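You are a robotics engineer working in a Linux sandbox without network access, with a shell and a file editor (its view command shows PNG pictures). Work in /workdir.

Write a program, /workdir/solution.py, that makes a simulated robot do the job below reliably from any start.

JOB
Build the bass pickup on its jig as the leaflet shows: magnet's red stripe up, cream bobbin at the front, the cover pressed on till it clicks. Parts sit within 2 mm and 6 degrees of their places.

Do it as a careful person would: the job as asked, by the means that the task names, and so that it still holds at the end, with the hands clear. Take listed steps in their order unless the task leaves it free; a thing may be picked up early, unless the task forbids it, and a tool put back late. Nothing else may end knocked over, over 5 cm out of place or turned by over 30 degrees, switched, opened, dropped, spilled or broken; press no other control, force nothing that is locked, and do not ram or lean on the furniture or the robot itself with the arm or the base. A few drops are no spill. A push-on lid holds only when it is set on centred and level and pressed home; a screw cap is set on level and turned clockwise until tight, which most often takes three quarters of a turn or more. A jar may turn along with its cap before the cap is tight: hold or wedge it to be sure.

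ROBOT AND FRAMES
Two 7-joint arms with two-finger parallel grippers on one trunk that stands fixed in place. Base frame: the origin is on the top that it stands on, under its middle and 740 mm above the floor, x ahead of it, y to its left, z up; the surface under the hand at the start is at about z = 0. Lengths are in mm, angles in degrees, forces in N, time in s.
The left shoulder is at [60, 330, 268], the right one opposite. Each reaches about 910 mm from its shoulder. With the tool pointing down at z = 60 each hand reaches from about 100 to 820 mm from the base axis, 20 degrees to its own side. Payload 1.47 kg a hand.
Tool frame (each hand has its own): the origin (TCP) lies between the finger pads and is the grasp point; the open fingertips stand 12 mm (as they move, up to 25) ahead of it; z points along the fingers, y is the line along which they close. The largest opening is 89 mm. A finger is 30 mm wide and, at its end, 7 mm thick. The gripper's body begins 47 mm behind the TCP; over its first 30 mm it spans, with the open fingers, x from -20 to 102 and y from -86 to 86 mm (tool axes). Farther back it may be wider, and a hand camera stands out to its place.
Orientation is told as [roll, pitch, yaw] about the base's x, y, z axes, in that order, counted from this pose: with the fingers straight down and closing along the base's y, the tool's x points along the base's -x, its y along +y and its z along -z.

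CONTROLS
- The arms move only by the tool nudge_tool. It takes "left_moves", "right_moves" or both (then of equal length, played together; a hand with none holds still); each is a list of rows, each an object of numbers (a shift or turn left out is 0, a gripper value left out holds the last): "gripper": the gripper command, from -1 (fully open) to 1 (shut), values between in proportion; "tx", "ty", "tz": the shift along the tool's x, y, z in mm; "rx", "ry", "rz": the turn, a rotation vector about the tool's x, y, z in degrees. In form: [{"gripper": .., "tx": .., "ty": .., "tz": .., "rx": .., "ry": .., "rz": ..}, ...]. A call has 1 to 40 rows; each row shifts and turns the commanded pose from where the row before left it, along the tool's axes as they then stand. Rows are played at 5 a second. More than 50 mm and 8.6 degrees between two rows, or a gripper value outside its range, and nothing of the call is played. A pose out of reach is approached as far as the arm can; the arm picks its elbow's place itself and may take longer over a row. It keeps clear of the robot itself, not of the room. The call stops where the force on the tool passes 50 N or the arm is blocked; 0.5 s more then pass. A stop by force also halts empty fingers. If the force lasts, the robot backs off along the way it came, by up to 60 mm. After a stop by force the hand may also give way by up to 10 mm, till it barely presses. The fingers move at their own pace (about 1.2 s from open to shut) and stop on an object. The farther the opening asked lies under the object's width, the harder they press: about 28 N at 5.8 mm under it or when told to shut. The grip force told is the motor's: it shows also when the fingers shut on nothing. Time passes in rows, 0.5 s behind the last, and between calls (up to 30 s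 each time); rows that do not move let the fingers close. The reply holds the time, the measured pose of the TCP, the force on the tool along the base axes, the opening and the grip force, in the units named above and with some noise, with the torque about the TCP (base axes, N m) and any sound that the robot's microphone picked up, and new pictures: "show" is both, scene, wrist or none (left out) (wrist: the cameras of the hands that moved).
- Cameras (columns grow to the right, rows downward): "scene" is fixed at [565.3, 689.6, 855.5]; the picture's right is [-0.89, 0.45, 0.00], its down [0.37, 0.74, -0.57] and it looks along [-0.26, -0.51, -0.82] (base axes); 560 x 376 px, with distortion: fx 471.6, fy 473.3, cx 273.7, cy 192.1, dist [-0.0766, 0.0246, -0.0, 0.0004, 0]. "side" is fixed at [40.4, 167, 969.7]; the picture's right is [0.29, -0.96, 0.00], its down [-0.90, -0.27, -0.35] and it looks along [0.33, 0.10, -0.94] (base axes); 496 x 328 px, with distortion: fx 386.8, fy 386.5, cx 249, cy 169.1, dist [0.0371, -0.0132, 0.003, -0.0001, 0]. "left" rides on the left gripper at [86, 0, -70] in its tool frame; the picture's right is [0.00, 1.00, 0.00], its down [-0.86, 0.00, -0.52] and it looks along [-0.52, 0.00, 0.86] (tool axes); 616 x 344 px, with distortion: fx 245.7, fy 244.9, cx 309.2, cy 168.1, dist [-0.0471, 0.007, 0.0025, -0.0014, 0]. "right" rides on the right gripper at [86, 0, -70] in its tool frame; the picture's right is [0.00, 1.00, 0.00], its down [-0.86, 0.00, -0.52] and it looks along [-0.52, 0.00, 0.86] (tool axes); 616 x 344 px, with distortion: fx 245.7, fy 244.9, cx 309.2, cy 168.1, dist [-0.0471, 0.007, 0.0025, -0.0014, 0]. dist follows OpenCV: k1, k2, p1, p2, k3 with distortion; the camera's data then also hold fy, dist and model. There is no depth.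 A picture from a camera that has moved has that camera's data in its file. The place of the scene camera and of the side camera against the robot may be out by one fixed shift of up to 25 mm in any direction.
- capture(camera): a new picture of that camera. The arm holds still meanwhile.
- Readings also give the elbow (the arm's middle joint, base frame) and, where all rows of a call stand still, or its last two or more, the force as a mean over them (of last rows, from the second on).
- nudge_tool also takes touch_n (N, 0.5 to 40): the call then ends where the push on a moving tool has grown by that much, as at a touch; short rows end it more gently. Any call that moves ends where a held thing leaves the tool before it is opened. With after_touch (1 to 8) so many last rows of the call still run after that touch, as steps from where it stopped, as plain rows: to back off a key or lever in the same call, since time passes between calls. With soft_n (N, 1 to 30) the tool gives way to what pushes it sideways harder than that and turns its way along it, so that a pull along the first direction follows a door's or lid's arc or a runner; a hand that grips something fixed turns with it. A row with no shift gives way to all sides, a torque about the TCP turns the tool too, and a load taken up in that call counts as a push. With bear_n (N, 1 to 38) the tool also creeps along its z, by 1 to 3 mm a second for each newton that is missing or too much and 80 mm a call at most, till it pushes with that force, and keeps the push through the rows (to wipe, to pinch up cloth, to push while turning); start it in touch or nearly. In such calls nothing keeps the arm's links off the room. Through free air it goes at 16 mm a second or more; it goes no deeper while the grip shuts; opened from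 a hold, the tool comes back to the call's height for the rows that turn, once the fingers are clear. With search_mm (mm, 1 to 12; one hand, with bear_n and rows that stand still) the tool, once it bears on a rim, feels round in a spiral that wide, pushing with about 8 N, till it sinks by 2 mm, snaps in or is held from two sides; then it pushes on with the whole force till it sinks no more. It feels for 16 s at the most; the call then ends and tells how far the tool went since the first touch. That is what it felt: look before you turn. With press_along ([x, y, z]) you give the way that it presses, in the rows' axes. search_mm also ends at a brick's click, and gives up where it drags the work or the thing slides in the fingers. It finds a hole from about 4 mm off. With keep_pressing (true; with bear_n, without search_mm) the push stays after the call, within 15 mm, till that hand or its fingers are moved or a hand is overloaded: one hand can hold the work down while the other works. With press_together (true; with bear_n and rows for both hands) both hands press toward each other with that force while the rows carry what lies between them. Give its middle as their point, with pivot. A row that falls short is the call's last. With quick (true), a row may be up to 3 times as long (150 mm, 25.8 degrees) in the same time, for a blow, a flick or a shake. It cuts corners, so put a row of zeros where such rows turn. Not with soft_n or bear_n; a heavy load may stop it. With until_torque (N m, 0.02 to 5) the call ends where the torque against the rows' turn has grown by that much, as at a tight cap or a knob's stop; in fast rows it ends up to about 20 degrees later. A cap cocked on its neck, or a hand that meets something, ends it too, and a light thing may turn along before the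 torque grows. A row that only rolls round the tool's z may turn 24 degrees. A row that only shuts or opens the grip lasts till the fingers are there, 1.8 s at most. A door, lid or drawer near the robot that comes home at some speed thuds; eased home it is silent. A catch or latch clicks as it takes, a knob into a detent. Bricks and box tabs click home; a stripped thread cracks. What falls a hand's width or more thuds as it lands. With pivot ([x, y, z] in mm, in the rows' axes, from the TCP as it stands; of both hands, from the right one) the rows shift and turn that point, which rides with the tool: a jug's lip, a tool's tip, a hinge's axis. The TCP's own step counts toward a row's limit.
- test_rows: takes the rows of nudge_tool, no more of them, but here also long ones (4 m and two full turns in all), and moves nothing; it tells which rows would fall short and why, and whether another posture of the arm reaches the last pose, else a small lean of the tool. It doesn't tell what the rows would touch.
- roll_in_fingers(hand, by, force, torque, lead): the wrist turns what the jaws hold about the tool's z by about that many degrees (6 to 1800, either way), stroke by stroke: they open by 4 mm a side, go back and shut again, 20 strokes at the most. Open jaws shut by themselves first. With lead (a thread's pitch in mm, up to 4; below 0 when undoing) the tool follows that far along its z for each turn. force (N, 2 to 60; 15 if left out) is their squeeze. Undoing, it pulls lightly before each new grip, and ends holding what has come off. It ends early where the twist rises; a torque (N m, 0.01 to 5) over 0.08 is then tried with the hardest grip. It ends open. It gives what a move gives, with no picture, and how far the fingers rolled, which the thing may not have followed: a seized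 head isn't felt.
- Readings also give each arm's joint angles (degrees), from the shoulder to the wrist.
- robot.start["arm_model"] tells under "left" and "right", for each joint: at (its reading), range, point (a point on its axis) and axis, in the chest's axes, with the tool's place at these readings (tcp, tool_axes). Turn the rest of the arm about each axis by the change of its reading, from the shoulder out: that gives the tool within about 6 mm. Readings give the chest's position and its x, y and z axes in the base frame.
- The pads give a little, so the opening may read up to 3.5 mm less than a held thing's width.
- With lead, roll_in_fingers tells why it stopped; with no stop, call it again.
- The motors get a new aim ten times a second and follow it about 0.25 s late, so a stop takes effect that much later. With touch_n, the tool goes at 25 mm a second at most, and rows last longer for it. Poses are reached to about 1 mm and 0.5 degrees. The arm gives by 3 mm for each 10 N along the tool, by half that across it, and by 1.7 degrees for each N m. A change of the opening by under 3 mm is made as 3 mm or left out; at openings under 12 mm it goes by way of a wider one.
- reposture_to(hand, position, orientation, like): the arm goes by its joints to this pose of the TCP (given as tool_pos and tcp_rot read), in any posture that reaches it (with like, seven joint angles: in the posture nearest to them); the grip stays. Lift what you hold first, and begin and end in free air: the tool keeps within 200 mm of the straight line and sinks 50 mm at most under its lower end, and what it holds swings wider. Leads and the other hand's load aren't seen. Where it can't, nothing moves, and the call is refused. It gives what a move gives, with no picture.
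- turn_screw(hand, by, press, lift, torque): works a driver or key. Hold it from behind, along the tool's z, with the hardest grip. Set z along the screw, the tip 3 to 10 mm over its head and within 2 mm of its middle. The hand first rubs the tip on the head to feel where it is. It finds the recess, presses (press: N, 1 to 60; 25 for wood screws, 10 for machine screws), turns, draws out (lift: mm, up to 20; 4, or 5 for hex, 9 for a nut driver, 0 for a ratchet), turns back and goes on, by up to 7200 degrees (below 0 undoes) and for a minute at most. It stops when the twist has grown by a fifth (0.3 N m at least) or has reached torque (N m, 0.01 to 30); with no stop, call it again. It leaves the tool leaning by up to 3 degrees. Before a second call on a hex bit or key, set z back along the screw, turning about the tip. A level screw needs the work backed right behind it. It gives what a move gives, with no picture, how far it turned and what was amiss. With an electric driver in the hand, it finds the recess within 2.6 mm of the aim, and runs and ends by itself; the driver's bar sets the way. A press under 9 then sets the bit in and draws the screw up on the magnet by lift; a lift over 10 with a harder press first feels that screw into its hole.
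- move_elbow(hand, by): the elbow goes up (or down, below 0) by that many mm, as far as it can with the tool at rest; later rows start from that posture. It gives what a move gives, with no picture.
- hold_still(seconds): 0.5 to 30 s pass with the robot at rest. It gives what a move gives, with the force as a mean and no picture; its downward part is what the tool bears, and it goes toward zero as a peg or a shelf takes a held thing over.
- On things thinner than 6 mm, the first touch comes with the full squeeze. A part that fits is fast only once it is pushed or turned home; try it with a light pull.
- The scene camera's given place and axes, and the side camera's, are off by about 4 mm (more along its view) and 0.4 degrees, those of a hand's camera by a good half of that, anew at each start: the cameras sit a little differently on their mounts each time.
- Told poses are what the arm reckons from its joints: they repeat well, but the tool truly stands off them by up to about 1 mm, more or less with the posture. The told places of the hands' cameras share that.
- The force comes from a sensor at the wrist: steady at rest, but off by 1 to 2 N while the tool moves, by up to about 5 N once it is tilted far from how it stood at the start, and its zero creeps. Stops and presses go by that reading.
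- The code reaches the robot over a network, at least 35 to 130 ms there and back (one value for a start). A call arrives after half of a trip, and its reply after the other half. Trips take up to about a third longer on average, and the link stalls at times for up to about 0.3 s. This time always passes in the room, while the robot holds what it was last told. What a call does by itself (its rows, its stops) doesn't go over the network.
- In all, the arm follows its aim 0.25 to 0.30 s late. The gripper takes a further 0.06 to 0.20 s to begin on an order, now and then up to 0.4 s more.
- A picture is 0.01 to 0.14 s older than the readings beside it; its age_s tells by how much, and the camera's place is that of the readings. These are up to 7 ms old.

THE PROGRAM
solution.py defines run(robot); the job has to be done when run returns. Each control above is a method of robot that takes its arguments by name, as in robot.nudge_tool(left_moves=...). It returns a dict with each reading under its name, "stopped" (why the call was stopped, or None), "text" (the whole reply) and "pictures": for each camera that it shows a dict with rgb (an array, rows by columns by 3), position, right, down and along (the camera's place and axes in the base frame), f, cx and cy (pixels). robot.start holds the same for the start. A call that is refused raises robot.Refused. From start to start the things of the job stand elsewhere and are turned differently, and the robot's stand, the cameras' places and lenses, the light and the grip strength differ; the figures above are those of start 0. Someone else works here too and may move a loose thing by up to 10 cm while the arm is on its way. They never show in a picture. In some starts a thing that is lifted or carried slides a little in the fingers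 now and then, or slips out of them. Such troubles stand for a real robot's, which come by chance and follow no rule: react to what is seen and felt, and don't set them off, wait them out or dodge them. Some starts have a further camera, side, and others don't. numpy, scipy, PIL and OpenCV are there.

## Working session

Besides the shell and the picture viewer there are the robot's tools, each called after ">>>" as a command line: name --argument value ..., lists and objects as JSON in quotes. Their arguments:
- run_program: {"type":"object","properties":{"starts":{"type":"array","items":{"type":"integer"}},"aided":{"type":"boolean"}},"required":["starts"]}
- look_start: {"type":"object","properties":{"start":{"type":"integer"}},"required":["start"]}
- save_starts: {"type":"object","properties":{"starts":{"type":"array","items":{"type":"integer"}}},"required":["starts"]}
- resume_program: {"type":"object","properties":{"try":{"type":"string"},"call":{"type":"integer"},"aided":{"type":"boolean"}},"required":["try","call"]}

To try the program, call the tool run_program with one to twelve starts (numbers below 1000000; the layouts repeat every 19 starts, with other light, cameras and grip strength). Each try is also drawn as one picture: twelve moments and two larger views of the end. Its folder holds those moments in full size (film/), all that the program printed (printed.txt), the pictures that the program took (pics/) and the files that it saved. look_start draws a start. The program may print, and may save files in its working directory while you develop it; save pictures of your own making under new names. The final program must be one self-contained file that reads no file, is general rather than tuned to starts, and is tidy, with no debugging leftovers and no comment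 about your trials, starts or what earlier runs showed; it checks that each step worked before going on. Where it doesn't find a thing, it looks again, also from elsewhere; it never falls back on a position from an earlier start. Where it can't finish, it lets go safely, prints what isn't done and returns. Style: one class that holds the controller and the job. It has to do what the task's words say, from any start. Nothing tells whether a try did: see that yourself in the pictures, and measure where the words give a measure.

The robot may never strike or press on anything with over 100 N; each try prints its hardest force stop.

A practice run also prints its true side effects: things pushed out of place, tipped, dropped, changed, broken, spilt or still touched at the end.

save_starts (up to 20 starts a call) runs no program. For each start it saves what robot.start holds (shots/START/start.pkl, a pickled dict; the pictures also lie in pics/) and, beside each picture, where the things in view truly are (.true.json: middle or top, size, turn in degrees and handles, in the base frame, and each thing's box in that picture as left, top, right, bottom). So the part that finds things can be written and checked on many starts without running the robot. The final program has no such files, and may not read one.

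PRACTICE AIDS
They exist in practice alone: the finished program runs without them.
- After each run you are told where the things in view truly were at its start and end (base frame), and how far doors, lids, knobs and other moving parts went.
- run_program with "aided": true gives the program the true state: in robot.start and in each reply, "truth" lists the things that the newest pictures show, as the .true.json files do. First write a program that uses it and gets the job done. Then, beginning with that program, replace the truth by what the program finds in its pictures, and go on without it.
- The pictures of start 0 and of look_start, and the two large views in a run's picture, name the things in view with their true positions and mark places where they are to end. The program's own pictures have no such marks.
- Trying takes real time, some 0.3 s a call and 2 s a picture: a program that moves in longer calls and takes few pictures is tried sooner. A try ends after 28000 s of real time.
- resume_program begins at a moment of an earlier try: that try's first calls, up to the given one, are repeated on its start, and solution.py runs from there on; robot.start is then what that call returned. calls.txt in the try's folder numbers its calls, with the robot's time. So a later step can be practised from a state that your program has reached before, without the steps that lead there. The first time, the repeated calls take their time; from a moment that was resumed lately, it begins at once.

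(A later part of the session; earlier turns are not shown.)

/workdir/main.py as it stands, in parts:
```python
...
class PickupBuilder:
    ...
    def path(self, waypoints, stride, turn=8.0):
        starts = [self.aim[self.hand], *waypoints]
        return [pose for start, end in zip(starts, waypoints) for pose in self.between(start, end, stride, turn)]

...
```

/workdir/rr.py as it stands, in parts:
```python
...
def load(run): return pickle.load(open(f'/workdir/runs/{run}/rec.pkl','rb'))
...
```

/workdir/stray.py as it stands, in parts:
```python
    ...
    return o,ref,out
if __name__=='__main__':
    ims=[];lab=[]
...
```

>>> run_program --starts '[100,101,102,103,104,105,106,107,108,110,111,113]' --aided false

```text
start 100: the program ran to its end; ended at 712 s after 328 calls; force stops 0; side effects: none; picture: runs/026_start100/film.png
truly, at the start (base frame, mm): brass baseplate middle [451.0, 314.0, 21.0], turned 106.0 degrees; bar magnet middle [456.0, 147.0, 3.0], turned 144.0 degrees; cream bobbin middle [579.0, 266.0, 7.0], turned 12.0 degrees; black bobbin middle [475.0, 225.0, 7.0], turned -102.0 degrees; pole piece middle [76.0, 103.0, 13.0], turned 13.0 degrees; pole piece middle [364.0, 69.0, 13.0], turned 164.0 degrees; pole piece middle [430.0, 52.0, 13.0], turned 119.0 degrees; pole piece middle [306.0, -85.0, 13.0], turned 63.0 degrees; pole piece middle [321.0, 300.0, 13.0], turned -127.0 degrees; pole piece middle [252.0, 250.0, 13.0], turned -138.0 degrees; pole piece middle [330.0, 243.0, 9.0], turned 29.0 degrees; pole piece middle [364.0, 115.0, 13.0], turned -71.0 degrees; pickup cover middle [255.0, -3.0, 11.0], turned -122.0 degrees; leaflet middle [529.0, -47.0, 133.0], turned -132.0 degrees; baseplate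 rest middle [449.0, 376.0, 6.0], turned -132.0 degrees; magnet rest middle [424.0, 127.0, 5.0], turned -135.0 degrees
truly, at the end (base frame, mm): brass baseplate middle [354.0, 198.0, 29.0], turned 45.0 degrees; bar magnet middle [354.0, 198.0, 25.0], turned 45.0 degrees; cream bobbin middle [346.0, 206.0, 35.0], turned 45.0 degrees; black bobbin middle [362.0, 190.0, 35.0], turned 45.0 degrees; pole piece middle [355.0, 183.0, 35.0], turned 124.0 degrees; pole piece middle [382.0, 210.0, 35.0], turned -104.0 degrees; pole piece middle [353.0, 213.0, 35.0], turned 146.0 degrees; pole piece middle [369.0, 197.0, 35.0], turned -146.0 degrees; pole piece middle [326.0, 186.0, 35.0], turned -79.0 degrees; pole piece middle [366.0, 226.0, 35.0], turned -79.0 degrees; pole piece middle [342.0, 170.0, 35.0], turned 56.0 degrees; pole piece middle [339.0, 199.0, 35.0], turned 9.0 degrees; pickup cover middle [354.0, 198.0, 33.0], turned 44.0 degrees; magnet rest middle [424.0, 127.0, 5.0], turned -135.0 degrees; pole rack middle [191.0, 92.0, 7.0], turned -135.0 degrees; baseplate rest middle [449.0, 376.0, 6.0], turned -132.0 degrees
The pickup is built and the cover has clicked.

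start 101: the program ran to its end; ended at 599 s after 326 calls; force stops 0; side effects: none; picture: runs/026_start101/film.png
truly, at the start (base frame, mm): brass baseplate middle [177.0, -43.0, 17.0], turned 76.0 degrees; bar magnet middle [431.0, -272.0, 3.0], turned -173.0 degrees; cream bobbin middle [329.0, -60.0, 7.0], turned -60.0 degrees; black bobbin middle [197.0, -96.0, 7.0], turned -94.0 degrees; pole piece middle [380.0, -148.0, 13.0], turned 6.0 degrees; pole piece middle [368.0, -365.0, 13.0], turned -76.0 degrees; pole piece middle [432.0, -204.0, 13.0], turned 73.0 degrees; pole piece middle [171.0, -248.0, 13.0], turned 67.0 degrees; pole piece middle [178.0, -178.0, 13.0], turned 36.0 degrees; pole piece middle [291.0, -153.0, 13.0], turned 136.0 degrees; pickup cover middle [328.0, -431.0, 11.0], turned 5.0 degrees; pole rack middle [220.0, -450.0, 7.0], turned -90.0 degrees; magnet rest middle [360.0, -260.0, 5.0], turned -90.0 degrees; leaflet middle [604.0, -223.0, 133.0], turned -93.0 degrees; baseplate rest middle [112.0, -75.0, 6.0], turned -92.0 degrees
truly, at the end (base frame, mm): brass baseplate middle [260.0, -260.0, 29.0], turned 90.0 degrees; bar magnet middle [261.0, -260.0, 25.0], turned -90.0 degrees; cream bobbin middle [249.0, -260.0, 35.0], turned -90.0 degrees; black bobbin middle [272.0, -260.0, 35.0], turned -90.0 degrees; pole piece middle [272.0, -231.0, 35.0], turned 79.0 degrees; pole piece middle [249.0, -231.0, 35.0], turned 11.0 degrees; pole piece middle [272.0, -250.0, 35.0], turned 145.0 degrees; pole piece middle [249.0, -270.0, 35.0], turned 125.0 degrees; pole piece middle [249.0, -288.0, 35.0], turned 63.0 degrees; pole piece middle [273.0, -288.0, 35.0], turned -33.0 degrees; pole piece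 middle [272.0, -269.0, 35.0], turned -50.0 degrees; pole piece middle [249.0, -250.0, 35.0], turned -167.0 degrees; pickup cover middle [260.0, -260.0, 33.0], turned 90.0 degrees; magnet rest middle [360.0, -260.0, 5.0], turned -90.0 degrees; pole rack middle [220.0, -450.0, 7.0], turned -90.0 degrees; baseplate rest middle [112.0, -75.0, 6.0], turned -92.0 degrees
The pickup is built and the cover has clicked.

start 102: the program ran to its end; ended at 674 s after 317 calls; force stops 0; side effects: none; picture: runs/026_start102/film.png
truly, at the start (base frame, mm): brass baseplate middle [331.0, 348.0, 9.0], turned 137.0 degrees; bar magnet middle [495.0, 213.0, 3.0], turned 84.0 degrees; cream bobbin middle [551.0, 188.0, 7.0], turned -104.0 degrees; black bobbin middle [484.0, 288.0, 7.0], turned 45.0 degrees; pole piece middle [367.0, -18.0, 13.0], turned 100.0 degrees; pole piece middle [217.0, 6.0, 13.0], turned 12.0 degrees; pole piece middle [262.0, -16.0, 13.0], turned -137.0 degrees; pole piece middle [312.0, 246.0, 13.0], turned -120.0 degrees; pole piece middle [247.0, 166.0, 13.0], turned -79.0 degrees; pole piece middle [157.0, 246.0, 13.0], turned 54.0 degrees; pole piece middle [234.0, 212.0, 13.0], turned 115.0 degrees; pickup cover middle [331.0, 70.0, 11.0], turned -7.0 degrees; leaflet middle [611.0, 5.0, 133.0], turned -139.0 degrees; magnet rest middle [424.0, 127.0, 5.0], turned -135.0 degrees; baseplate rest middle [456.0, 371.0, 6.0], turned -135.0 degrees; pole rack middle [191.0, 92.0, 7.0], turned -135.0 degrees
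truly, at the end (base frame, mm): brass baseplate middle [354.0, 198.0, 29.0], turned 45.0 degrees; bar magnet middle [354.0, 198.0, 25.0], turned -135.0 degrees; cream bobbin middle [346.0, 206.0, 35.0], turned 45.0 degrees; black bobbin middle [362.0, 190.0, 35.0], turned 45.0 degrees; pole piece middle [383.0, 210.0, 35.0], turned -124.0 degrees; pole piece middle [369.0, 197.0, 35.0], turned 127.0 degrees; pole piece middle [356.0, 183.0, 35.0], turned -33.0 degrees; pole piece middle [366.0, 226.0, 35.0], turned -60.0 degrees; pole piece middle [339.0, 199.0, 35.0], turned 147.0 degrees; pole piece middle [325.0, 186.0, 35.0], turned 12.0 degrees; pole piece middle [342.0, 170.0, 35.0], turned 164.0 degrees; pole piece middle [352.0, 213.0, 35.0], turned -164.0 degrees; pickup cover middle [354.0, 198.0, 33.0], turned 46.0 degrees; magnet rest middle [424.0, 127.0, 5.0], turned -135.0 degrees; pole rack middle [191.0, 92.0, 7.0], turned -135.0 degrees; baseplate rest middle [456.0, 371.0, 6.0], turned -135.0 degrees
Setback: the cream bobbin is not between the fingers
Setback: the fingers met something beside the pole
The pickup is built and the cover has clicked.

start 103: the program ran to its end; ended at 559 s after 268 calls; force stops 0; side effects: none; picture: runs/026_start103/film.png
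truly, at the start (base frame, mm): brass baseplate middle [268.0, 131.0, 16.0], turned -1.0 degrees; bar magnet middle [358.0, 101.0, 9.0], turned 128.0 degrees; cream bobbin middle [133.0, 155.0, 7.0], turned 31.0 degrees; black bobbin middle [143.0, 40.0, 7.0], turned -18.0 degrees; pole piece middle [514.0, 29.0, 13.0], turned -150.0 degrees; pole piece middle [242.0, 229.0, 13.0], turned -98.0 degrees; pole piece middle [625.0, 131.0, 13.0], turned -106.0 degrees; pole piece middle [603.0, -96.0, 13.0], turned -75.0 degrees; pole piece middle [260.0, -104.0, 13.0], turned 42.0 degrees; pole piece middle [387.0, -114.0, 13.0], turned 68.0 degrees; pole piece middle [589.0, 11.0, 13.0], turned 34.0 degrees; pole piece middle [350.0, -143.0, 13.0], turned 168.0 degrees; pickup cover middle [470.0, 156.0, 11.0], turned -18.0 degrees; leaflet middle [396.0, 367.0, 133.0], turned 0.0 degrees; pole rack middle [500.0, -30.0, 7.0], turned 0.0 degrees; magnet rest middle [319.0, 129.0, 5.0], turned 1.0 degrees
truly, at the end (base frame, mm): brass baseplate middle [310.0, 10.0, 29.0], turned 0.0 degrees; bar magnet middle [310.0, 10.0, 25.0], turned 1.0 degrees; cream bobbin middle [310.0, -2.0, 35.0], turned 0.0 degrees; black bobbin middle [310.0, 21.0, 35.0], turned 0.0 degrees; pole piece middle [339.0, -2.0, 35.0], turned 168.0 degrees; pole piece middle [282.0, 21.0, 35.0], turned -126.0 degrees; pole piece middle [339.0, 21.0, 35.0], turned -146.0 degrees; pole piece middle [320.0, 21.0, 35.0], turned -102.0 degrees; pole piece middle [301.0, -2.0, 35.0], turned 6.0 degrees; pole piece middle [282.0, -2.0, 35.0], turned 38.0 degrees; pole piece middle [301.0, 21.0, 35.0], turned -12.0 degrees; pole piece middle [320.0, -2.0, 35.0], turned 120.0 degrees; pickup cover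 middle [310.0, 10.0, 33.0], turned 0.0 degrees; leaflet middle [396.0, 367.0, 133.0], turned 0.0 degrees; magnet rest middle [319.0, 129.0, 5.0], turned 1.0 degrees; pole rack middle [500.0, -30.0, 7.0], turned 0.0 degrees
The pickup is built and the cover has clicked.

start 104: the program ran to its end; ended at 653 s after 286 calls; force stops 0; side effects: none; picture: runs/026_start104/film.png
truly, at the start (base frame, mm): brass baseplate middle [595.0, 334.0, 9.0], turned 138.0 degrees; bar magnet middle [468.0, 180.0, 3.0], turned -11.0 degrees; cream bobbin middle [580.0, 193.0, 7.0], turned -114.0 degrees; black bobbin middle [531.0, 237.0, 7.0], turned 45.0 degrees; pole piece middle [421.0, 300.0, 13.0], turned -77.0 degrees; pole piece middle [331.0, -73.0, 13.0], turned -157.0 degrees; pole piece middle [176.0, 179.0, 13.0], turned -113.0 degrees; pole piece middle [372.0, 108.0, 13.0], turned 69.0 degrees; pole piece middle [333.0, 86.0, 13.0], turned 61.0 degrees; pole piece middle [248.0, 212.0, 13.0], turned 80.0 degrees; pole piece middle [275.0, 241.0, 13.0], turned -12.0 degrees; pole piece middle [106.0, 47.0, 13.0], turned -147.0 degrees; pickup cover middle [444.0, 54.0, 11.0], turned -134.0 degrees; leaflet middle [606.0, -21.0, 133.0], turned -138.0 degrees; baseplate rest middle [456.0, 371.0, 6.0], turned -135.0 degrees; magnet rest middle [424.0, 127.0, 5.0], turned -135.0 degrees
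truly, at the end (base frame, mm): brass baseplate middle [354.0, 198.0, 29.0], turned 45.0 degrees; bar magnet middle [354.0, 197.0, 25.0], turned 45.0 degrees; cream bobbin middle [346.0, 206.0, 35.0], turned -135.0 degrees; black bobbin middle [362.0, 189.0, 35.0], turned 45.0 degrees; pole piece middle [339.0, 199.0, 35.0], turned -34.0 degrees; pole piece middle [355.0, 183.0, 35.0], turned -80.0 degrees; pole piece middle [366.0, 226.0, 35.0], turned -14.0 degrees; pole piece middle [368.0, 196.0, 35.0], turned 148.0 degrees; pole piece middle [382.0, 209.0, 35.0], turned 146.0 degrees; pole piece middle [352.0, 212.0, 35.0], turned 170.0 degrees; pole piece middle [325.0, 186.0, 35.0], turned 56.0 degrees; pole piece middle [342.0, 169.0, 35.0], turned -9.0 degrees; pickup cover middle [354.0, 198.0, 33.0], turned -135.0 degrees; magnet rest middle [424.0, 127.0, 5.0], turned -135.0 degrees; pole rack middle [191.0, 92.0, 7.0], turned -135.0 degrees; baseplate rest middle [456.0, 371.0, 6.0], turned -135.0 degrees
Setback: the part slipped out of the fingers
The pickup is built and the cover has clicked.

start 105: the program ran to its end; ended at 617 s after 268 calls; force stops 0; side effects: none; picture: runs/026_start105/film.png
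truly, at the start (base frame, mm): brass baseplate middle [340.0, 413.0, 16.0], turned -150.0 degrees; bar magnet middle [363.0, 79.0, 3.0], turned -179.0 degrees; cream bobbin middle [588.0, 223.0, 7.0], turned -103.0 degrees; black bobbin middle [491.0, 240.0, 7.0], turned -165.0 degrees; pole piece middle [257.0, 225.0, 13.0], turned 161.0 degrees; pole piece middle [200.0, 219.0, 13.0], turned -136.0 degrees; pole piece middle [328.0, -45.0, 13.0], turned 38.0 degrees; pole piece middle [459.0, 167.0, 13.0], turned 3.0 degrees; pole piece middle [468.0, 116.0, 13.0], turned -144.0 degrees; pole piece middle [351.0, 300.0, 13.0], turned 70.0 degrees; pole piece middle [246.0, 172.0, 13.0], turned 106.0 degrees; pickup cover middle [290.0, 21.0, 11.0], turned -135.0 degrees; leaflet middle [557.0, -77.0, 133.0], turned -130.0 degrees; baseplate rest middle [423.0, 403.0, 6.0], turned -158.0 degrees; magnet rest middle [424.0, 127.0, 5.0], turned -135.0 degrees; pole rack middle [191.0, 92.0, 7.0], turned -135.0 degrees
truly, at the end (base frame, mm): brass baseplate middle [354.0, 198.0, 29.0], turned -135.0 degrees; bar magnet middle [354.0, 198.0, 25.0], turned -134.0 degrees; cream bobbin middle [346.0, 206.0, 35.0], turned -135.0 degrees; black bobbin middle [362.0, 190.0, 35.0], turned -135.0 degrees; pole piece middle [339.0, 200.0, 35.0], turned -134.0 degrees; pole piece middle [326.0, 186.0, 35.0], turned -58.0 degrees; pole piece middle [382.0, 210.0, 35.0], turned 146.0 degrees; pole piece middle [342.0, 170.0, 35.0], turned 126.0 degrees; pole piece middle [369.0, 197.0, 35.0], turned 86.0 degrees; pole piece middle [356.0, 183.0, 35.0], turned -81.0 degrees; pole piece middle [352.0, 213.0, 35.0], turned 118.0 degrees; pole piece middle [366.0, 226.0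, 35.0], turned -169.0 degrees; pickup cover middle [354.0, 198.0, 33.0], turned 45.0 degrees; magnet rest middle [424.0, 127.0, 5.0], turned -135.0 degrees; pole rack middle [191.0, 92.0, 7.0], turned -135.0 degrees; duct tape middle [219.0, -446.0, 24.0], turned -115.0 degrees
The pickup is built and the cover has clicked.

start 106: the program ran to its end; ended at 624 s after 292 calls; force stops 0; side effects: none; picture: runs/026_start106/film.png
truly, at the start (base frame, mm): brass baseplate middle [422.0, 322.0, 18.0], turned 0.0 degrees; bar magnet middle [398.0, 118.0, 13.0], turned -40.0 degrees; cream bobbin middle [548.0, 259.0, 7.0], turned 106.0 degrees; black bobbin middle [487.0, 316.0, 7.0], turned -137.0 degrees; pole piece middle [214.0, 232.0, 13.0], turned 6.0 degrees; pole piece middle [531.0, 187.0, 13.0], turned -67.0 degrees; pole piece middle [201.0, 265.0, 13.0], turned -95.0 degrees; pole piece middle [187.0, 328.0, 13.0], turned -10.0 degrees; pole piece middle [89.0, 197.0, 13.0], turned 105.0 degrees; pole piece middle [469.0, 81.0, 13.0], turned 119.0 degrees; pole piece middle [257.0, -55.0, 13.0], turned -48.0 degrees; pole piece middle [146.0, -62.0, 13.0], turned -108.0 degrees; pickup cover middle [362.0, 25.0, 11.0], turned 14.0 degrees; leaflet middle [632.0, 15.0, 133.0], turned -136.0 degrees; magnet rest middle [410.0, 137.0, 5.0], turned -134.0 degrees; baseplate rest middle [440.0, 389.0, 6.0], turned -137.0 degrees
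truly, at the end (base frame, mm): brass baseplate middle [354.0, 197.0, 29.0], turned 45.0 degrees; bar magnet middle [354.0, 197.0, 25.0], turned -135.0 degrees; cream bobbin middle [346.0, 206.0, 35.0], turned -135.0 degrees; black bobbin middle [362.0, 189.0, 35.0], turned -135.0 degrees; pole piece middle [366.0, 226.0, 35.0], turned 93.0 degrees; pole piece middle [339.0, 199.0, 35.0], turned -5.0 degrees; pole piece middle [382.0, 209.0, 35.0], turned -36.0 degrees; pole piece middle [352.0, 212.0, 35.0], turned 34.0 degrees; pole piece middle [368.0, 196.0, 35.0], turned -123.0 degrees; pole piece middle [326.0, 185.0, 35.0], turned -154.0 degrees; pole piece middle [342.0, 169.0, 35.0], turned 56.0 degrees; pole piece middle [356.0, 182.0, 35.0], turned 9.0 degrees; pickup cover middle [354.0, 197.0, 33.0], turned 45.0 degrees; magnet rest middle [410.0, 137.0, 5.0], turned -134.0 degrees; pole rack middle [191.0, 92.0, 7.0], turned -135.0 degrees; baseplate rest middle [440.0, 389.0, 6.0], turned -137.0 degrees
The pickup is built and the cover has clicked.

start 107: the program ran to its end; ended at 646 s after 300 calls; force stops 0; side effects: none; picture: runs/026_start107/film.png
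truly, at the start (base frame, mm): brass baseplate middle [564.0, 219.0, 17.0], turned 159.0 degrees; bar magnet middle [460.0, 167.0, 8.0], turned 24.0 degrees; cream bobbin middle [534.0, 244.0, 7.0], turned -135.0 degrees; black bobbin middle [477.0, 278.0, 7.0], turned -127.0 degrees; pole piece middle [238.0, 319.0, 13.0], turned 177.0 degrees; pole piece middle [138.0, 204.0, 13.0], turned 39.0 degrees; pole piece middle [348.0, 94.0, 13.0], turned -111.0 degrees; pole piece middle [231.0, 180.0, 13.0], turned -106.0 degrees; pole piece middle [478.0, 100.0, 13.0], turned -78.0 degrees; pole piece middle [298.0, -74.0, 13.0], turned -141.0 degrees; pole piece middle [44.0, 163.0, 13.0], turned 90.0 degrees; pole piece middle [211.0, 247.0, 13.0], turned 165.0 degrees; pickup cover middle [371.0, 9.0, 11.0], turned -39.0 degrees; leaflet middle [589.0, -39.0, 133.0], turned -141.0 degrees; magnet rest middle [424.0, 127.0, 5.0], turned -135.0 degrees; baseplate rest middle [456.0, 371.0, 6.0], turned -135.0 degrees
truly, at the end (base frame, mm): brass baseplate middle [354.0, 198.0, 29.0], turned -135.0 degrees; bar magnet middle [354.0, 198.0, 25.0], turned 45.0 degrees; cream bobbin middle [345.0, 207.0, 35.0], turned -135.0 degrees; black bobbin middle [362.0, 190.0, 35.0], turned -135.0 degrees; pole piece middle [368.0, 197.0, 35.0], turned -142.0 degrees; pole piece middle [325.0, 187.0, 35.0], turned 148.0 degrees; pole piece middle [338.0, 200.0, 35.0], turned -29.0 degrees; pole piece middle [365.0, 227.0, 35.0], turned -20.0 degrees; pole piece middle [355.0, 183.0, 35.0], turned -11.0 degrees; pole piece middle [382.0, 210.0, 35.0], turned -31.0 degrees; pole piece middle [342.0, 170.0, 35.0], turned -170.0 degrees; pole piece middle [352.0, 214.0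, 35.0], turned -123.0 degrees; pickup cover middle [354.0, 198.0, 33.0], turned 46.0 degrees; magnet rest middle [424.0, 127.0, 5.0], turned -135.0 degrees; pole rack middle [191.0, 92.0, 7.0], turned -135.0 degrees; baseplate rest middle [456.0, 371.0, 6.0], turned -135.0 degrees
Setback: the baseplate could not be measured
Setback: the part slipped out of the fingers
The pickup is built and the cover has clicked.

start 108: the program ran to its end; ended at 840 s after 348 calls; force stops 0; side effects: none; picture: runs/026_start108/film.png
truly, at the start (base frame, mm): brass baseplate middle [271.0, 306.0, 18.0], turned -139.0 degrees; bar magnet middle [367.0, 95.0, 3.0], turned -75.0 degrees; cream bobbin middle [536.0, 203.0, 7.0], turned 157.0 degrees; black bobbin middle [475.0, 351.0, 7.0], turned -116.0 degrees; pole piece middle [301.0, 238.0, 13.0], turned 55.0 degrees; pole piece middle [442.0, 185.0, 13.0], turned 143.0 degrees; pole piece middle [437.0, 53.0, 13.0], turned -16.0 degrees; pole piece middle [491.0, 146.0, 13.0], turned 137.0 degrees; pole piece middle [84.0, 148.0, 13.0], turned 103.0 degrees; pole piece middle [238.0, 204.0, 13.0], turned -103.0 degrees; pole piece middle [399.0, 31.0, 13.0], turned 118.0 degrees; pickup cover middle [248.0, -28.0, 11.0], turned 168.0 degrees; leaflet middle [628.0, 9.0, 133.0], turned -138.0 degrees; magnet rest middle [424.0, 127.0, 5.0], turned -135.0 degrees; baseplate rest middle [314.0, 348.0, 6.0], turned -117.0 degrees; pole rack middle [191.0, 92.0, 7.0], turned -135.0 degrees
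truly, at the end (base frame, mm): brass baseplate middle [353.0, 198.0, 29.0], turned -135.0 degrees; bar magnet middle [354.0, 198.0, 25.0], turned 45.0 degrees; cream bobbin middle [345.0, 206.0, 35.0], turned -135.0 degrees; black bobbin middle [361.0, 189.0, 35.0], turned -135.0 degrees; pole piece middle [354.0, 182.0, 35.0], turned 126.0 degrees; pole piece middle [338.0, 199.0, 35.0], turned -146.0 degrees; pole piece middle [365.0, 226.0, 35.0], turned -99.0 degrees; pole piece middle [325.0, 185.0, 35.0], turned 73.0 degrees; pole piece middle [368.0, 196.0, 35.0], turned -158.0 degrees; pole piece middle [341.0, 169.0, 35.0], turned -144.0 degrees; pole piece middle [352.0, 212.0, 35.0], turned -7.0 degrees; pole piece middle [381.0, 209.0, 35.0], turned -147.0 degrees; pickup cover middle [353.0, 198.0, 33.0], turned -135.0 degrees; magnet rest middle [424.0, 127.0, 5.0], turned -135.0 degrees; baseplate rest middle [315.0, 349.0, 6.0], turned -117.0 degrees; pole rack middle [191.0, 92.0, 7.0], turned -135.0 degrees
Setback: the part slipped out of the fingers
Setback: the fingers met something beside the magnet on its side
The pickup is built and the cover has clicked.

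start 110: the program ran to its end; ended at 620 s after 285 calls; force stops 0; side effects: none; picture: runs/026_start110/film.png
truly, at the start (base frame, mm): brass baseplate middle [560.0, -89.0, 9.0], turned 75.0 degrees; bar magnet middle [341.0, -108.0, 13.0], turned 152.0 degrees; cream bobbin middle [477.0, -156.0, 7.0], turned -161.0 degrees; black bobbin middle [477.0, -93.0, 7.0], turned -161.0 degrees; pole piece middle [145.0, -45.0, 13.0], turned 4.0 degrees; pole piece middle [167.0, 102.0, 13.0], turned -176.0 degrees; pole piece middle [326.0, 84.0, 13.0], turned 148.0 degrees; pole piece middle [205.0, -35.0, 13.0], turned -174.0 degrees; pole piece middle [281.0, 178.0, 13.0], turned -8.0 degrees; pole piece middle [425.0, 53.0, 13.0], turned -128.0 degrees; pole piece middle [244.0, 48.0, 13.0], turned -83.0 degrees; pickup cover middle [232.0, -118.0, 11.0], turned 148.0 degrees; leaflet middle [359.0, -310.0, 133.0], turned -175.0 degrees; magnet rest middle [340.0, -110.0, 5.0], turned 180.0 degrees; baseplate rest middle [535.0, 40.0, 6.0], turned 180.0 degrees; pole rack middle [150.0, 30.0, 7.0], turned 180.0 degrees
truly, at the end (base frame, mm): brass baseplate middle [340.0, -10.0, 29.0], turned 0.0 degrees; bar magnet middle [340.0, -11.0, 25.0], turned -180.0 degrees; cream bobbin middle [341.0, 1.0, 35.0], turned 180.0 degrees; black bobbin middle [341.0, -22.0, 35.0], turned -180.0 degrees; pole piece middle [331.0, -22.0, 35.0], turned 78.0 degrees; pole piece middle [312.0, -22.0, 35.0], turned 63.0 degrees; pole piece middle [369.0, -22.0, 35.0], turned -114.0 degrees; pole piece middle [369.0, 1.0, 35.0], turned -168.0 degrees; pole piece middle [350.0, -22.0, 35.0], turned -116.0 degrees; pole piece middle [312.0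, 1.0, 35.0], turned 33.0 degrees; pole piece middle [350.0, 1.0, 35.0], turned -83.0 degrees; pole piece middle [331.0, 1.0, 35.0], turned -25.0 degrees; pickup cover middle [340.0, -10.0, 33.0], turned -180.0 degrees; magnet rest middle [340.0, -110.0, 5.0], turned 180.0 degrees; leaflet middle [359.0, -310.0, 133.0], turned -175.0 degrees; pole rack middle [150.0, 30.0, 7.0], turned 180.0 degrees
The pickup is built and the cover has clicked.

start 111: the program ran to its end; ended at 687 s after 300 calls; force stops 0; side effects: none; picture: runs/026_start111/film.png
truly, at the start (base frame, mm): brass baseplate middle [458.0, 362.0, 20.0], turned -63.0 degrees; bar magnet middle [341.0, 50.0, 3.0], turned 66.0 degrees; cream bobbin middle [483.0, 100.0, 7.0], turned -142.0 degrees; black bobbin middle [468.0, 275.0, 7.0], turned -132.0 degrees; pole piece middle [249.0, 216.0, 13.0], turned 1.0 degrees; pole piece middle [168.0, -39.0, 13.0], turned -18.0 degrees; pole piece middle [322.0, -67.0, 13.0], turned -152.0 degrees; pole piece middle [455.0, 163.0, 13.0], turned 121.0 degrees; pole piece middle [227.0, 173.0, 13.0], turned 111.0 degrees; pole piece middle [224.0, 30.0, 13.0], turned 15.0 degrees; pole piece middle [414.0, 158.0, 13.0], turned 15.0 degrees; pole piece middle [414.0, 66.0, 13.0], turned 123.0 degrees; pickup cover middle [265.0, -21.0, 11.0], turned -139.0 degrees; leaflet middle [523.0, -59.0, 133.0], turned -135.0 degrees; magnet rest middle [389.0, 92.0, 5.0], turned -135.0 degrees; baseplate rest middle [415.0, 343.0, 6.0], turned -131.0 degrees
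truly, at the end (base frame, mm): brass baseplate middle [318.0, 163.0, 29.0], turned -135.0 degrees; bar magnet middle [318.0, 163.0, 25.0], turned -135.0 degrees; cream bobbin middle [310.0, 171.0, 35.0], turned -135.0 degrees; black bobbin middle [326.0, 155.0, 35.0], turned -135.0 degrees; pole piece middle [304.0, 164.0, 35.0], turned 79.0 degrees; pole piece middle [306.0, 135.0, 35.0], turned 101.0 degrees; pole piece middle [347.0, 175.0, 35.0], turned 8.0 degrees; pole piece middle [317.0, 178.0, 35.0], turned -168.0 degrees; pole piece middle [330.0, 191.0, 35.0], turned -169.0 degrees; pole piece middle [333.0, 162.0, 35.0], turned 123.0 degrees; pole piece middle [290.0, 151.0, 35.0], turned 79.0 degrees; pole piece middle [320.0, 148.0, 35.0], turned -147.0 degrees; pickup cover middle [318.0, 163.0, 33.0], turned 45.0 degrees; magnet rest middle [389.0, 92.0, 5.0], turned -135.0 degrees; pole rack middle [156.0, 57.0, 7.0], turned -135.0 degrees; baseplate rest middle [415.0, 343.0, 6.0], turned -131.0 degrees
The pickup is built and the cover has clicked.

start 113: the program ran to its end; ended at 604 s after 287 calls; force stops 0; side effects: none; picture: runs/026_start113/film.png
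truly, at the start (base frame, mm): brass baseplate middle [64.0, -104.0, 9.0], turned -4.0 degrees; bar magnet middle [398.0, 140.0, 3.0], turned -70.0 degrees; cream bobbin middle [221.0, 181.0, 7.0], turned 7.0 degrees; black bobbin middle [171.0, 53.0, 7.0], turned 6.0 degrees; pole piece middle [362.0, -245.0, 13.0], turned -170.0 degrees; pole piece middle [257.0, 78.0, 13.0], turned -160.0 degrees; pole piece middle [496.0, -211.0, 13.0], turned -115.0 degrees; pole piece middle [351.0, 73.0, 13.0], turned -163.0 degrees; pole piece middle [419.0, 44.0, 13.0], turned 120.0 degrees; pole piece middle [310.0, 217.0, 13.0], turned 7.0 degrees; pole piece middle [340.0, -77.0, 13.0], turned 68.0 degrees; pole piece middle [431.0, 30.0, 5.0], turned 33.0 degrees; pickup cover middle [491.0, 179.0, 11.0], turned 173.0 degrees; leaflet middle [384.0, 349.0, 133.0], turned 0.0 degrees; pole rack middle [500.0, -30.0, 7.0], turned 0.0 degrees; magnet rest middle [310.0, 110.0, 5.0], turned 0.0 degrees
truly, at the end (base frame, mm): brass baseplate middle [310.0, 10.0, 29.0], turned 0.0 degrees; bar magnet middle [310.0, 10.0, 25.0], turned 179.0 degrees; cream bobbin middle [310.0, -1.0, 35.0], turned 0.0 degrees; black bobbin middle [310.0, 22.0, 35.0], turned 0.0 degrees; pole piece middle [338.0, -1.0, 35.0], turned 168.0 degrees; pole piece middle [319.0, -1.0, 35.0], turned 138.0 degrees; pole piece middle [301.0, 22.0, 35.0], turned -135.0 degrees; pole piece middle [301.0, -1.0, 35.0], turned 145.0 degrees; pole piece middle [320.0, 22.0, 35.0], turned 79.0 degrees; pole piece middle [282.0, 22.0, 35.0], turned -11.0 degrees; pole piece middle [281.0, -1.0, 35.0], turned 34.0 degrees; pole piece middle [339.0, 21.0, 35.0], turned 146.0 degrees; pickup cover middle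 [310.0, 10.0, 33.0], turned 180.0 degrees; magnet rest middle [310.0, 110.0, 5.0], turned 0.0 degrees; leaflet middle [384.0, 349.0, 133.0], turned 0.0 degrees; pole rack middle [500.0, -30.0, 7.0], turned 0.0 degrees
The pickup is built and the cover has clicked.
```

```bash
cd /workdir; ls runs/026_start108 runs/026_start108/pics | head -40; ls runs/026_start108/pics | wc -l; head -c 1500 runs/026_start108/calls.txt; for s in 102 104 107 108; do echo == $s; cat runs/026_start$s/printed.txt; done
```

```text
runs/026_start108:
calls.txt
film
film.png
pics
printed.txt
solution.py

runs/026_start108/pics:
000_left.json
000_left.png
000_right.json
000_right.png
000_scene.json
000_scene.png
000_side.json
000_side.png
001_left.json
001_left.png
002_left.json
002_left.png
004_left.json
004_left.png
005_right.json
005_right.png
007_right.json
007_right.png
008_right.json
008_right.png
018_left.json
018_left.png
019_left.json
019_left.png
021_left.json
021_left.png
022_left.json
022_left.png
025_left.json
025_left.png
026_left.json
218
1 3.7 s nudge_tool
2 7.4 s nudge_tool
3 11.1 s nudge_tool
4 14.8 s nudge_tool
5 18.4 s nudge_tool
6 22.1 s nudge_tool
7 26.0 s nudge_tool
8 27.6 s nudge_tool
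9 29.3 s nudge_tool
10 31.8 s nudge_tool
11 33.4 s nudge_tool
12 35.1 s nudge_tool
13 38.2 s nudge_tool
14 41.9 s nudge_tool
15 45.6 s nudge_tool
16 49.3 s nudge_tool
17 51.0 s move_elbow
18 52.9 s nudge_tool
19 56.6 s nudge_tool
20 60.3 s nudge_tool
21 64.0 s nudge_tool
22 72.0 s test_rows
23 72.1 s test_rows
24 78.2 s nudge_tool
25 82.1 s nudge_tool
26 82.7 s test_rows
27 83.9 s nudge_tool
28 85.8 s nudge_tool
29 87.9 s nudge_tool
30 90.1 s nudge_tool
31 91.6 s nudge_tool
32 93.8 s nudge_tool
33 95.3 s nudge_tool
34 98.0 s nudge_tool
35 99.2 s nudge_tool
36 100.8 s nudge_tool
37 101.9 s nudge_tool
38 106.4 s nudge_tool
39 110.1 s nudge_tool
40 113.8 s nudge_tool
41 117.5 s nudge_tool
42 117.9 s test_rows
43 118.1 s test_rows
44 122.0 s nudge_tool
45 125.8 s nudge_tool
46 126.7 s test_rows
47 128.3 s nudge_tool
48 130.4 s nudge_tool
49 131.9 s nudge_tool
50 133.1 s nudge_tool
51 134.6 s nudge_tool
52 139.3 s nudge_tool
53 140.8 s nudge_tool
54 142.2 s nudge_tool
55 143.4 s nudge_tool
56 146.5 s nudge_tool
57 150.2 s nudge_tool
58 153.9 s nudge_tool
59 157.6 s nudge_tool
60 159.5 s nudge_tool
61 163.2 s nudge_tool
62 166.9 s nudge_tool
63 170.6 s nudge_tool
64 180.8 s nudge_tool
65 184.5 s nudge_tool
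66 188.2 s nudge_tool
67 191.9 s nudge_tool
68 198.4 s nudge_tool
69 208.0 s nudge_tool
70 209.9 s nudge_tool
71 211.5 s n== 102
Setback: the cream bobbin is not between the fingers
Setback: the fingers met something beside the pole
The pickup is built and the cover has clicked.
== 104
Setback: the part slipped out of the fingers
The pickup is built and the cover has clicked.
== 107
Setback: the baseplate could not be measured
Setback: the part slipped out of the fingers
The pickup is built and the cover has clicked.
== 108
Setback: the part slipped out of the fingers
Setback: the fingers met something beside the magnet on its side
The pickup is built and the cover has clicked.
```

View /workdir/runs/026_start108/film.png

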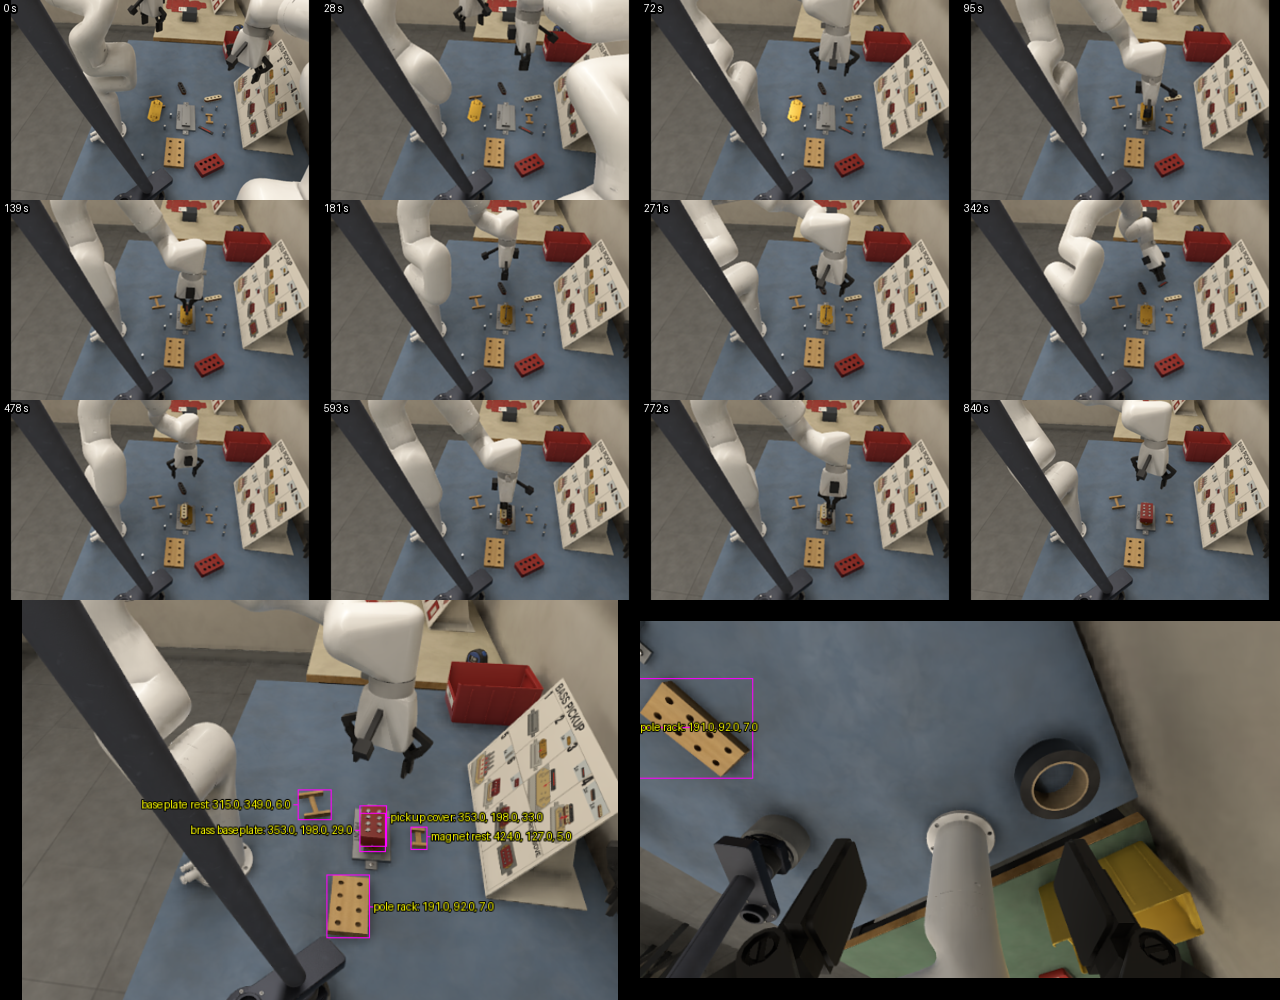

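```bash
cd /workdir && cat runs/026_start108/pics/025_left.json; cat > stripe.py <<'E'
import glob, json, sys, cv2, numpy as np
J={100:(354,198,45),101:(260,-260,90),102:(354,198,45),103:(310,10,0),104:(354,198,45),105:(354,198,45),106:(354,197,45),107:(354,198,45),108:(354,198,45),110:(340,-10,0),111:(318,163,45),113:(310,10,0)}
def top(path,j,z=28):
    d=json.load(open(path[:-4]+'.json')); im=cv2.imread(path)
    R=np.array([d['right'],d['down'],d['along']],float); p=np.array(d['position'],float)
    u,v=np.meshgrid(np.arange(-70,70,0.5),np.arange(40,-40,-0.5))
    c,s=np.cos(np.radians(j[2])),np.sin(np.radians(j[2]))
    P=np.dstack([j[0]+c*u-s*v,j[1]+s*u+c*v,0*u+z]).reshape(-1,3)
    L=(P-p)@R.T
    if L[:,2].min()<20: return None,None
    K=np.array([[d.get('fx',d.get('f')),0,d['cx']],[0,d.get('fy',d.get('f')),d['cy']],[0,0,1]],float)
    px=cv2.projectPoints(L,np.zeros(3),np.zeros(3),K,np.array(d['dist'],float))[0].reshape(*u.shape,2).astype(np.float32)
    return cv2.remap(im,px,None,cv2.INTER_LINEAR), np.linalg.norm(p-[j[0],j[1],z])
if __name__=='__main__':
    tiles=[]
    for s,j in J.items():
        last=None
        for f in sorted(glob.glob(f'runs/026_start{s}/pics/*_left.png')+glob.glob(f'runs/026_start{s}/pics/*_right.png')):
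            t,dist=top(f,j)
            if t is None or dist>260: continue
            m=t[76:84,110:170].reshape(-1,3).mean(0); side=t[36:46,110:170].reshape(-1,3).mean(0); side2=t[114:124,110:170].reshape(-1,3).mean(0)
            brass=lambda c:c[2]>1.6*c[0] and c[1]>1.3*c[0]
            if brass(side) and brass(side2) and not brass(m) or (brass(side) and brass(side2) and m[2]>1.5*m[1]): last=(f,t)
        t=last[1].copy() if last else np.zeros((160,280,3),np.uint8)
        cv2.putText(t,f'{s} '+(last[0].split('/')[-1][:3] if last else '-'),(3,14),0,0.5,(255,255,255),1); tiles.append(t)
    cv2.imwrite('view/stripes026.png',np.vstack([np.hstack(tiles[i:i+4]) for i in range(0,12,4)]))
E
python stripe.py
```

```text
{"position": [296.8, 262.6, 317.3], "right": [0.7582, 0.6521, -0.0037], "down": [0.5589, -0.6469, 0.5188], "along": [0.3359, -0.3954, -0.8549], "f": 245.7, "cx": 309.2, "cy": 168.1, "fy": 244.9, "dist": [-0.0471, 0.007, 0.0025, -0.0014, 0], "model": "radial", "age_s": 0.122}
```

View /workdir/view/stripes026.png

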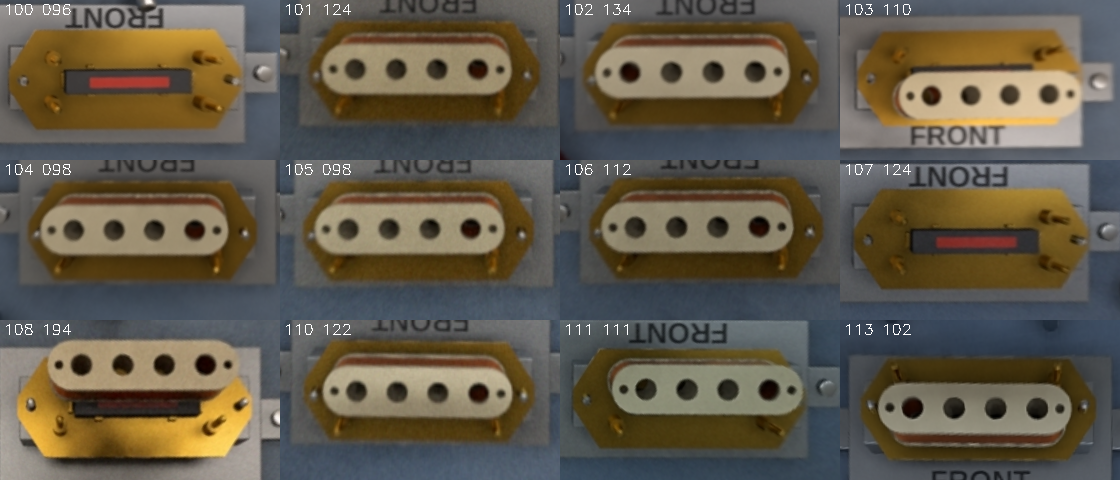

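```bash
cd /workdir && cat > stripe2.py <<'E'
from stripe import *
tiles=[]
for s,j in J.items():
    last=None
    for f in sorted(glob.glob(f'runs/026_start{s}/pics/*_left.png')+glob.glob(f'runs/026_start{s}/pics/*_right.png')):
        t,dist=top(f,j)
        if t is None or dist>260: continue
        g=lambda a,b:t[a:b,110:170].reshape(-1,3).mean(0)
        brass=lambda c:c[2]>2*c[0] and c[1]>1.6*c[0]
        if all(brass(g(a,a+8)) for a in (38,54,102,116)) and not brass(g(76,86)): last=(f,t)
    t=last[1].copy() if last else np.zeros((160,280,3),np.uint8)
    cv2.putText(t,f'{s} '+(last[0].split('/')[-1][:3] if last else '-'),(3,14),0,0.5,(255,255,255),1); tiles.append(t)
cv2.imwrite('view/stripes026b.png',np.vstack([np.hstack(tiles[i:i+4]) for i in range(0,12,4)]))
E
python stripe2.py
for s in 104 107 108 102; do echo == $s; ls runs/026_start$s/pics | grep png | cut -c1-3 | uniq | tr '\n' ' '; echo; done; grep -v "nudge_tool$\|test_rows$\|move_elbow$" runs/026_start10[2478]/calls.txt | head -20
```

```text
== 104
000 001 002 004 005 007 008 018 019 021 022 025 026 028 029 033 034 043 051 053 054 056 057 059 066 074 075 076 078 081 083 091 098 099 101 103 105 107 114 116 117 120 121 123 124 126 127 128 129 131 132 133 140 147 148 149 150 151 153 154 155 157 176 196 213 230 247 267 285 306 307 314 326 327 328 329 
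== 107
000 001 002 004 005 007 008 018 019 021 022 024 025 027 028 034 036 039 040 042 043 047 049 052 055 059 061 069 072 073 075 076 077 079 080 081 083 085 092 100 101 102 104 105 106 113 120 121 122 124 125 126 134 141 142 143 144 147 148 155 161 162 164 165 166 168 169 171 173 191 209 227 245 263 282 300 319 320 328 340 341 343 344 
== 108
000 001 002 004 005 007 008 018 019 021 022 025 026 028 029 034 036 045 053 055 056 058 061 063 071 076 077 079 080 081 083 084 085 087 089 090 091 093 100 101 103 104 105 106 108 109 110 112 113 114 118 120 122 124 127 128 130 131 132 147 148 149 150 152 153 154 155 156 163 170 171 172 173 176 178 185 192 193 194 195 197 198 205 212 213 215 216 217 218 219 220 222 243 260 280 300 320 336 354 373 374 381 393 394 395 396 
== 102
000 001 002 004 005 007 008 018 019 021 022 025 026 028 029 031 033 041 049 051 052 054 055 057 065 074 075 077 078 081 083 092 093 095 096 098 100 103 106 110 112 114 117 118 126 134 135 137 138 139 140 147 154 155 156 157 159 160 161 162 163 183 201 218 237 257 275 280 282 283 284 290 292 295 298 301 319 338 339 346 358 359 360 361 
```

View /workdir/view/stripes026b.png

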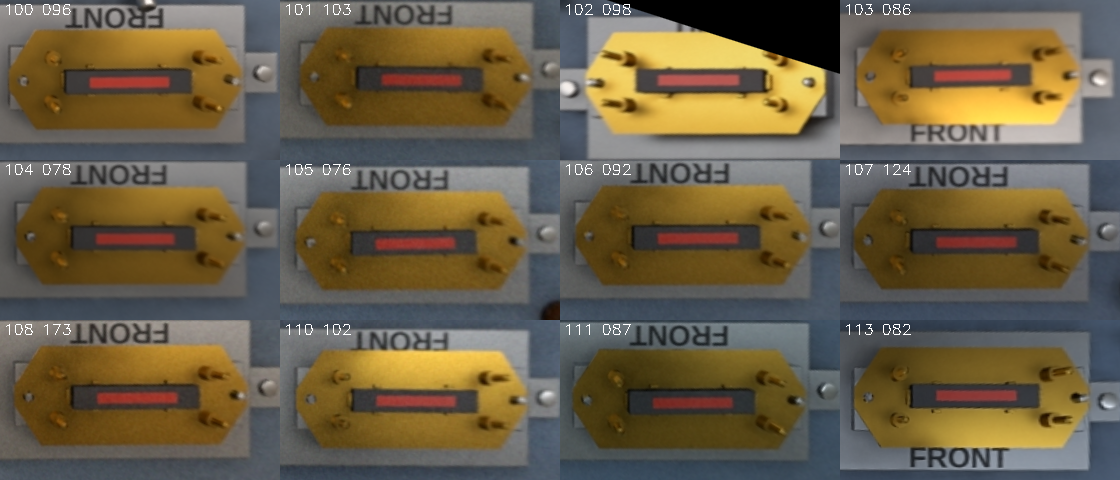

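```bash
cd /workdir && cat > m26.py <<'E'
import glob,cv2,numpy as np,sys
def mont(s,ids,out,cols=5):
    T=[]
    for i in ids:
        f=[g for g in glob.glob(f'runs/026_start{s}/pics/{i:03d}_*.png')][0]
        t=cv2.resize(cv2.imread(f),(308,172),interpolation=cv2.INTER_AREA); cv2.putText(t,f'{s}:{i}',(3,14),0,0.5,(0,255,255),1); T.append(t)
    while len(T)%cols: T.append(0*T[0])
    return np.vstack([np.hstack(T[i:i+cols]) for i in range(0,len(T),cols)])
a=mont(104,[105,107,114,116,117,120,123,127,129,133],0)
b=mont(107,[34,36,39,43,47,55,59,61,69,72,73,77,83,85,92],0)
c=mont(108,[63,71,76,80,87,93,101,110,122,132],0)
cv2.imwrite('view/slips026.png',np.vstack([a,b,c]))
E
python m26.py
```

```text
(no output)
```

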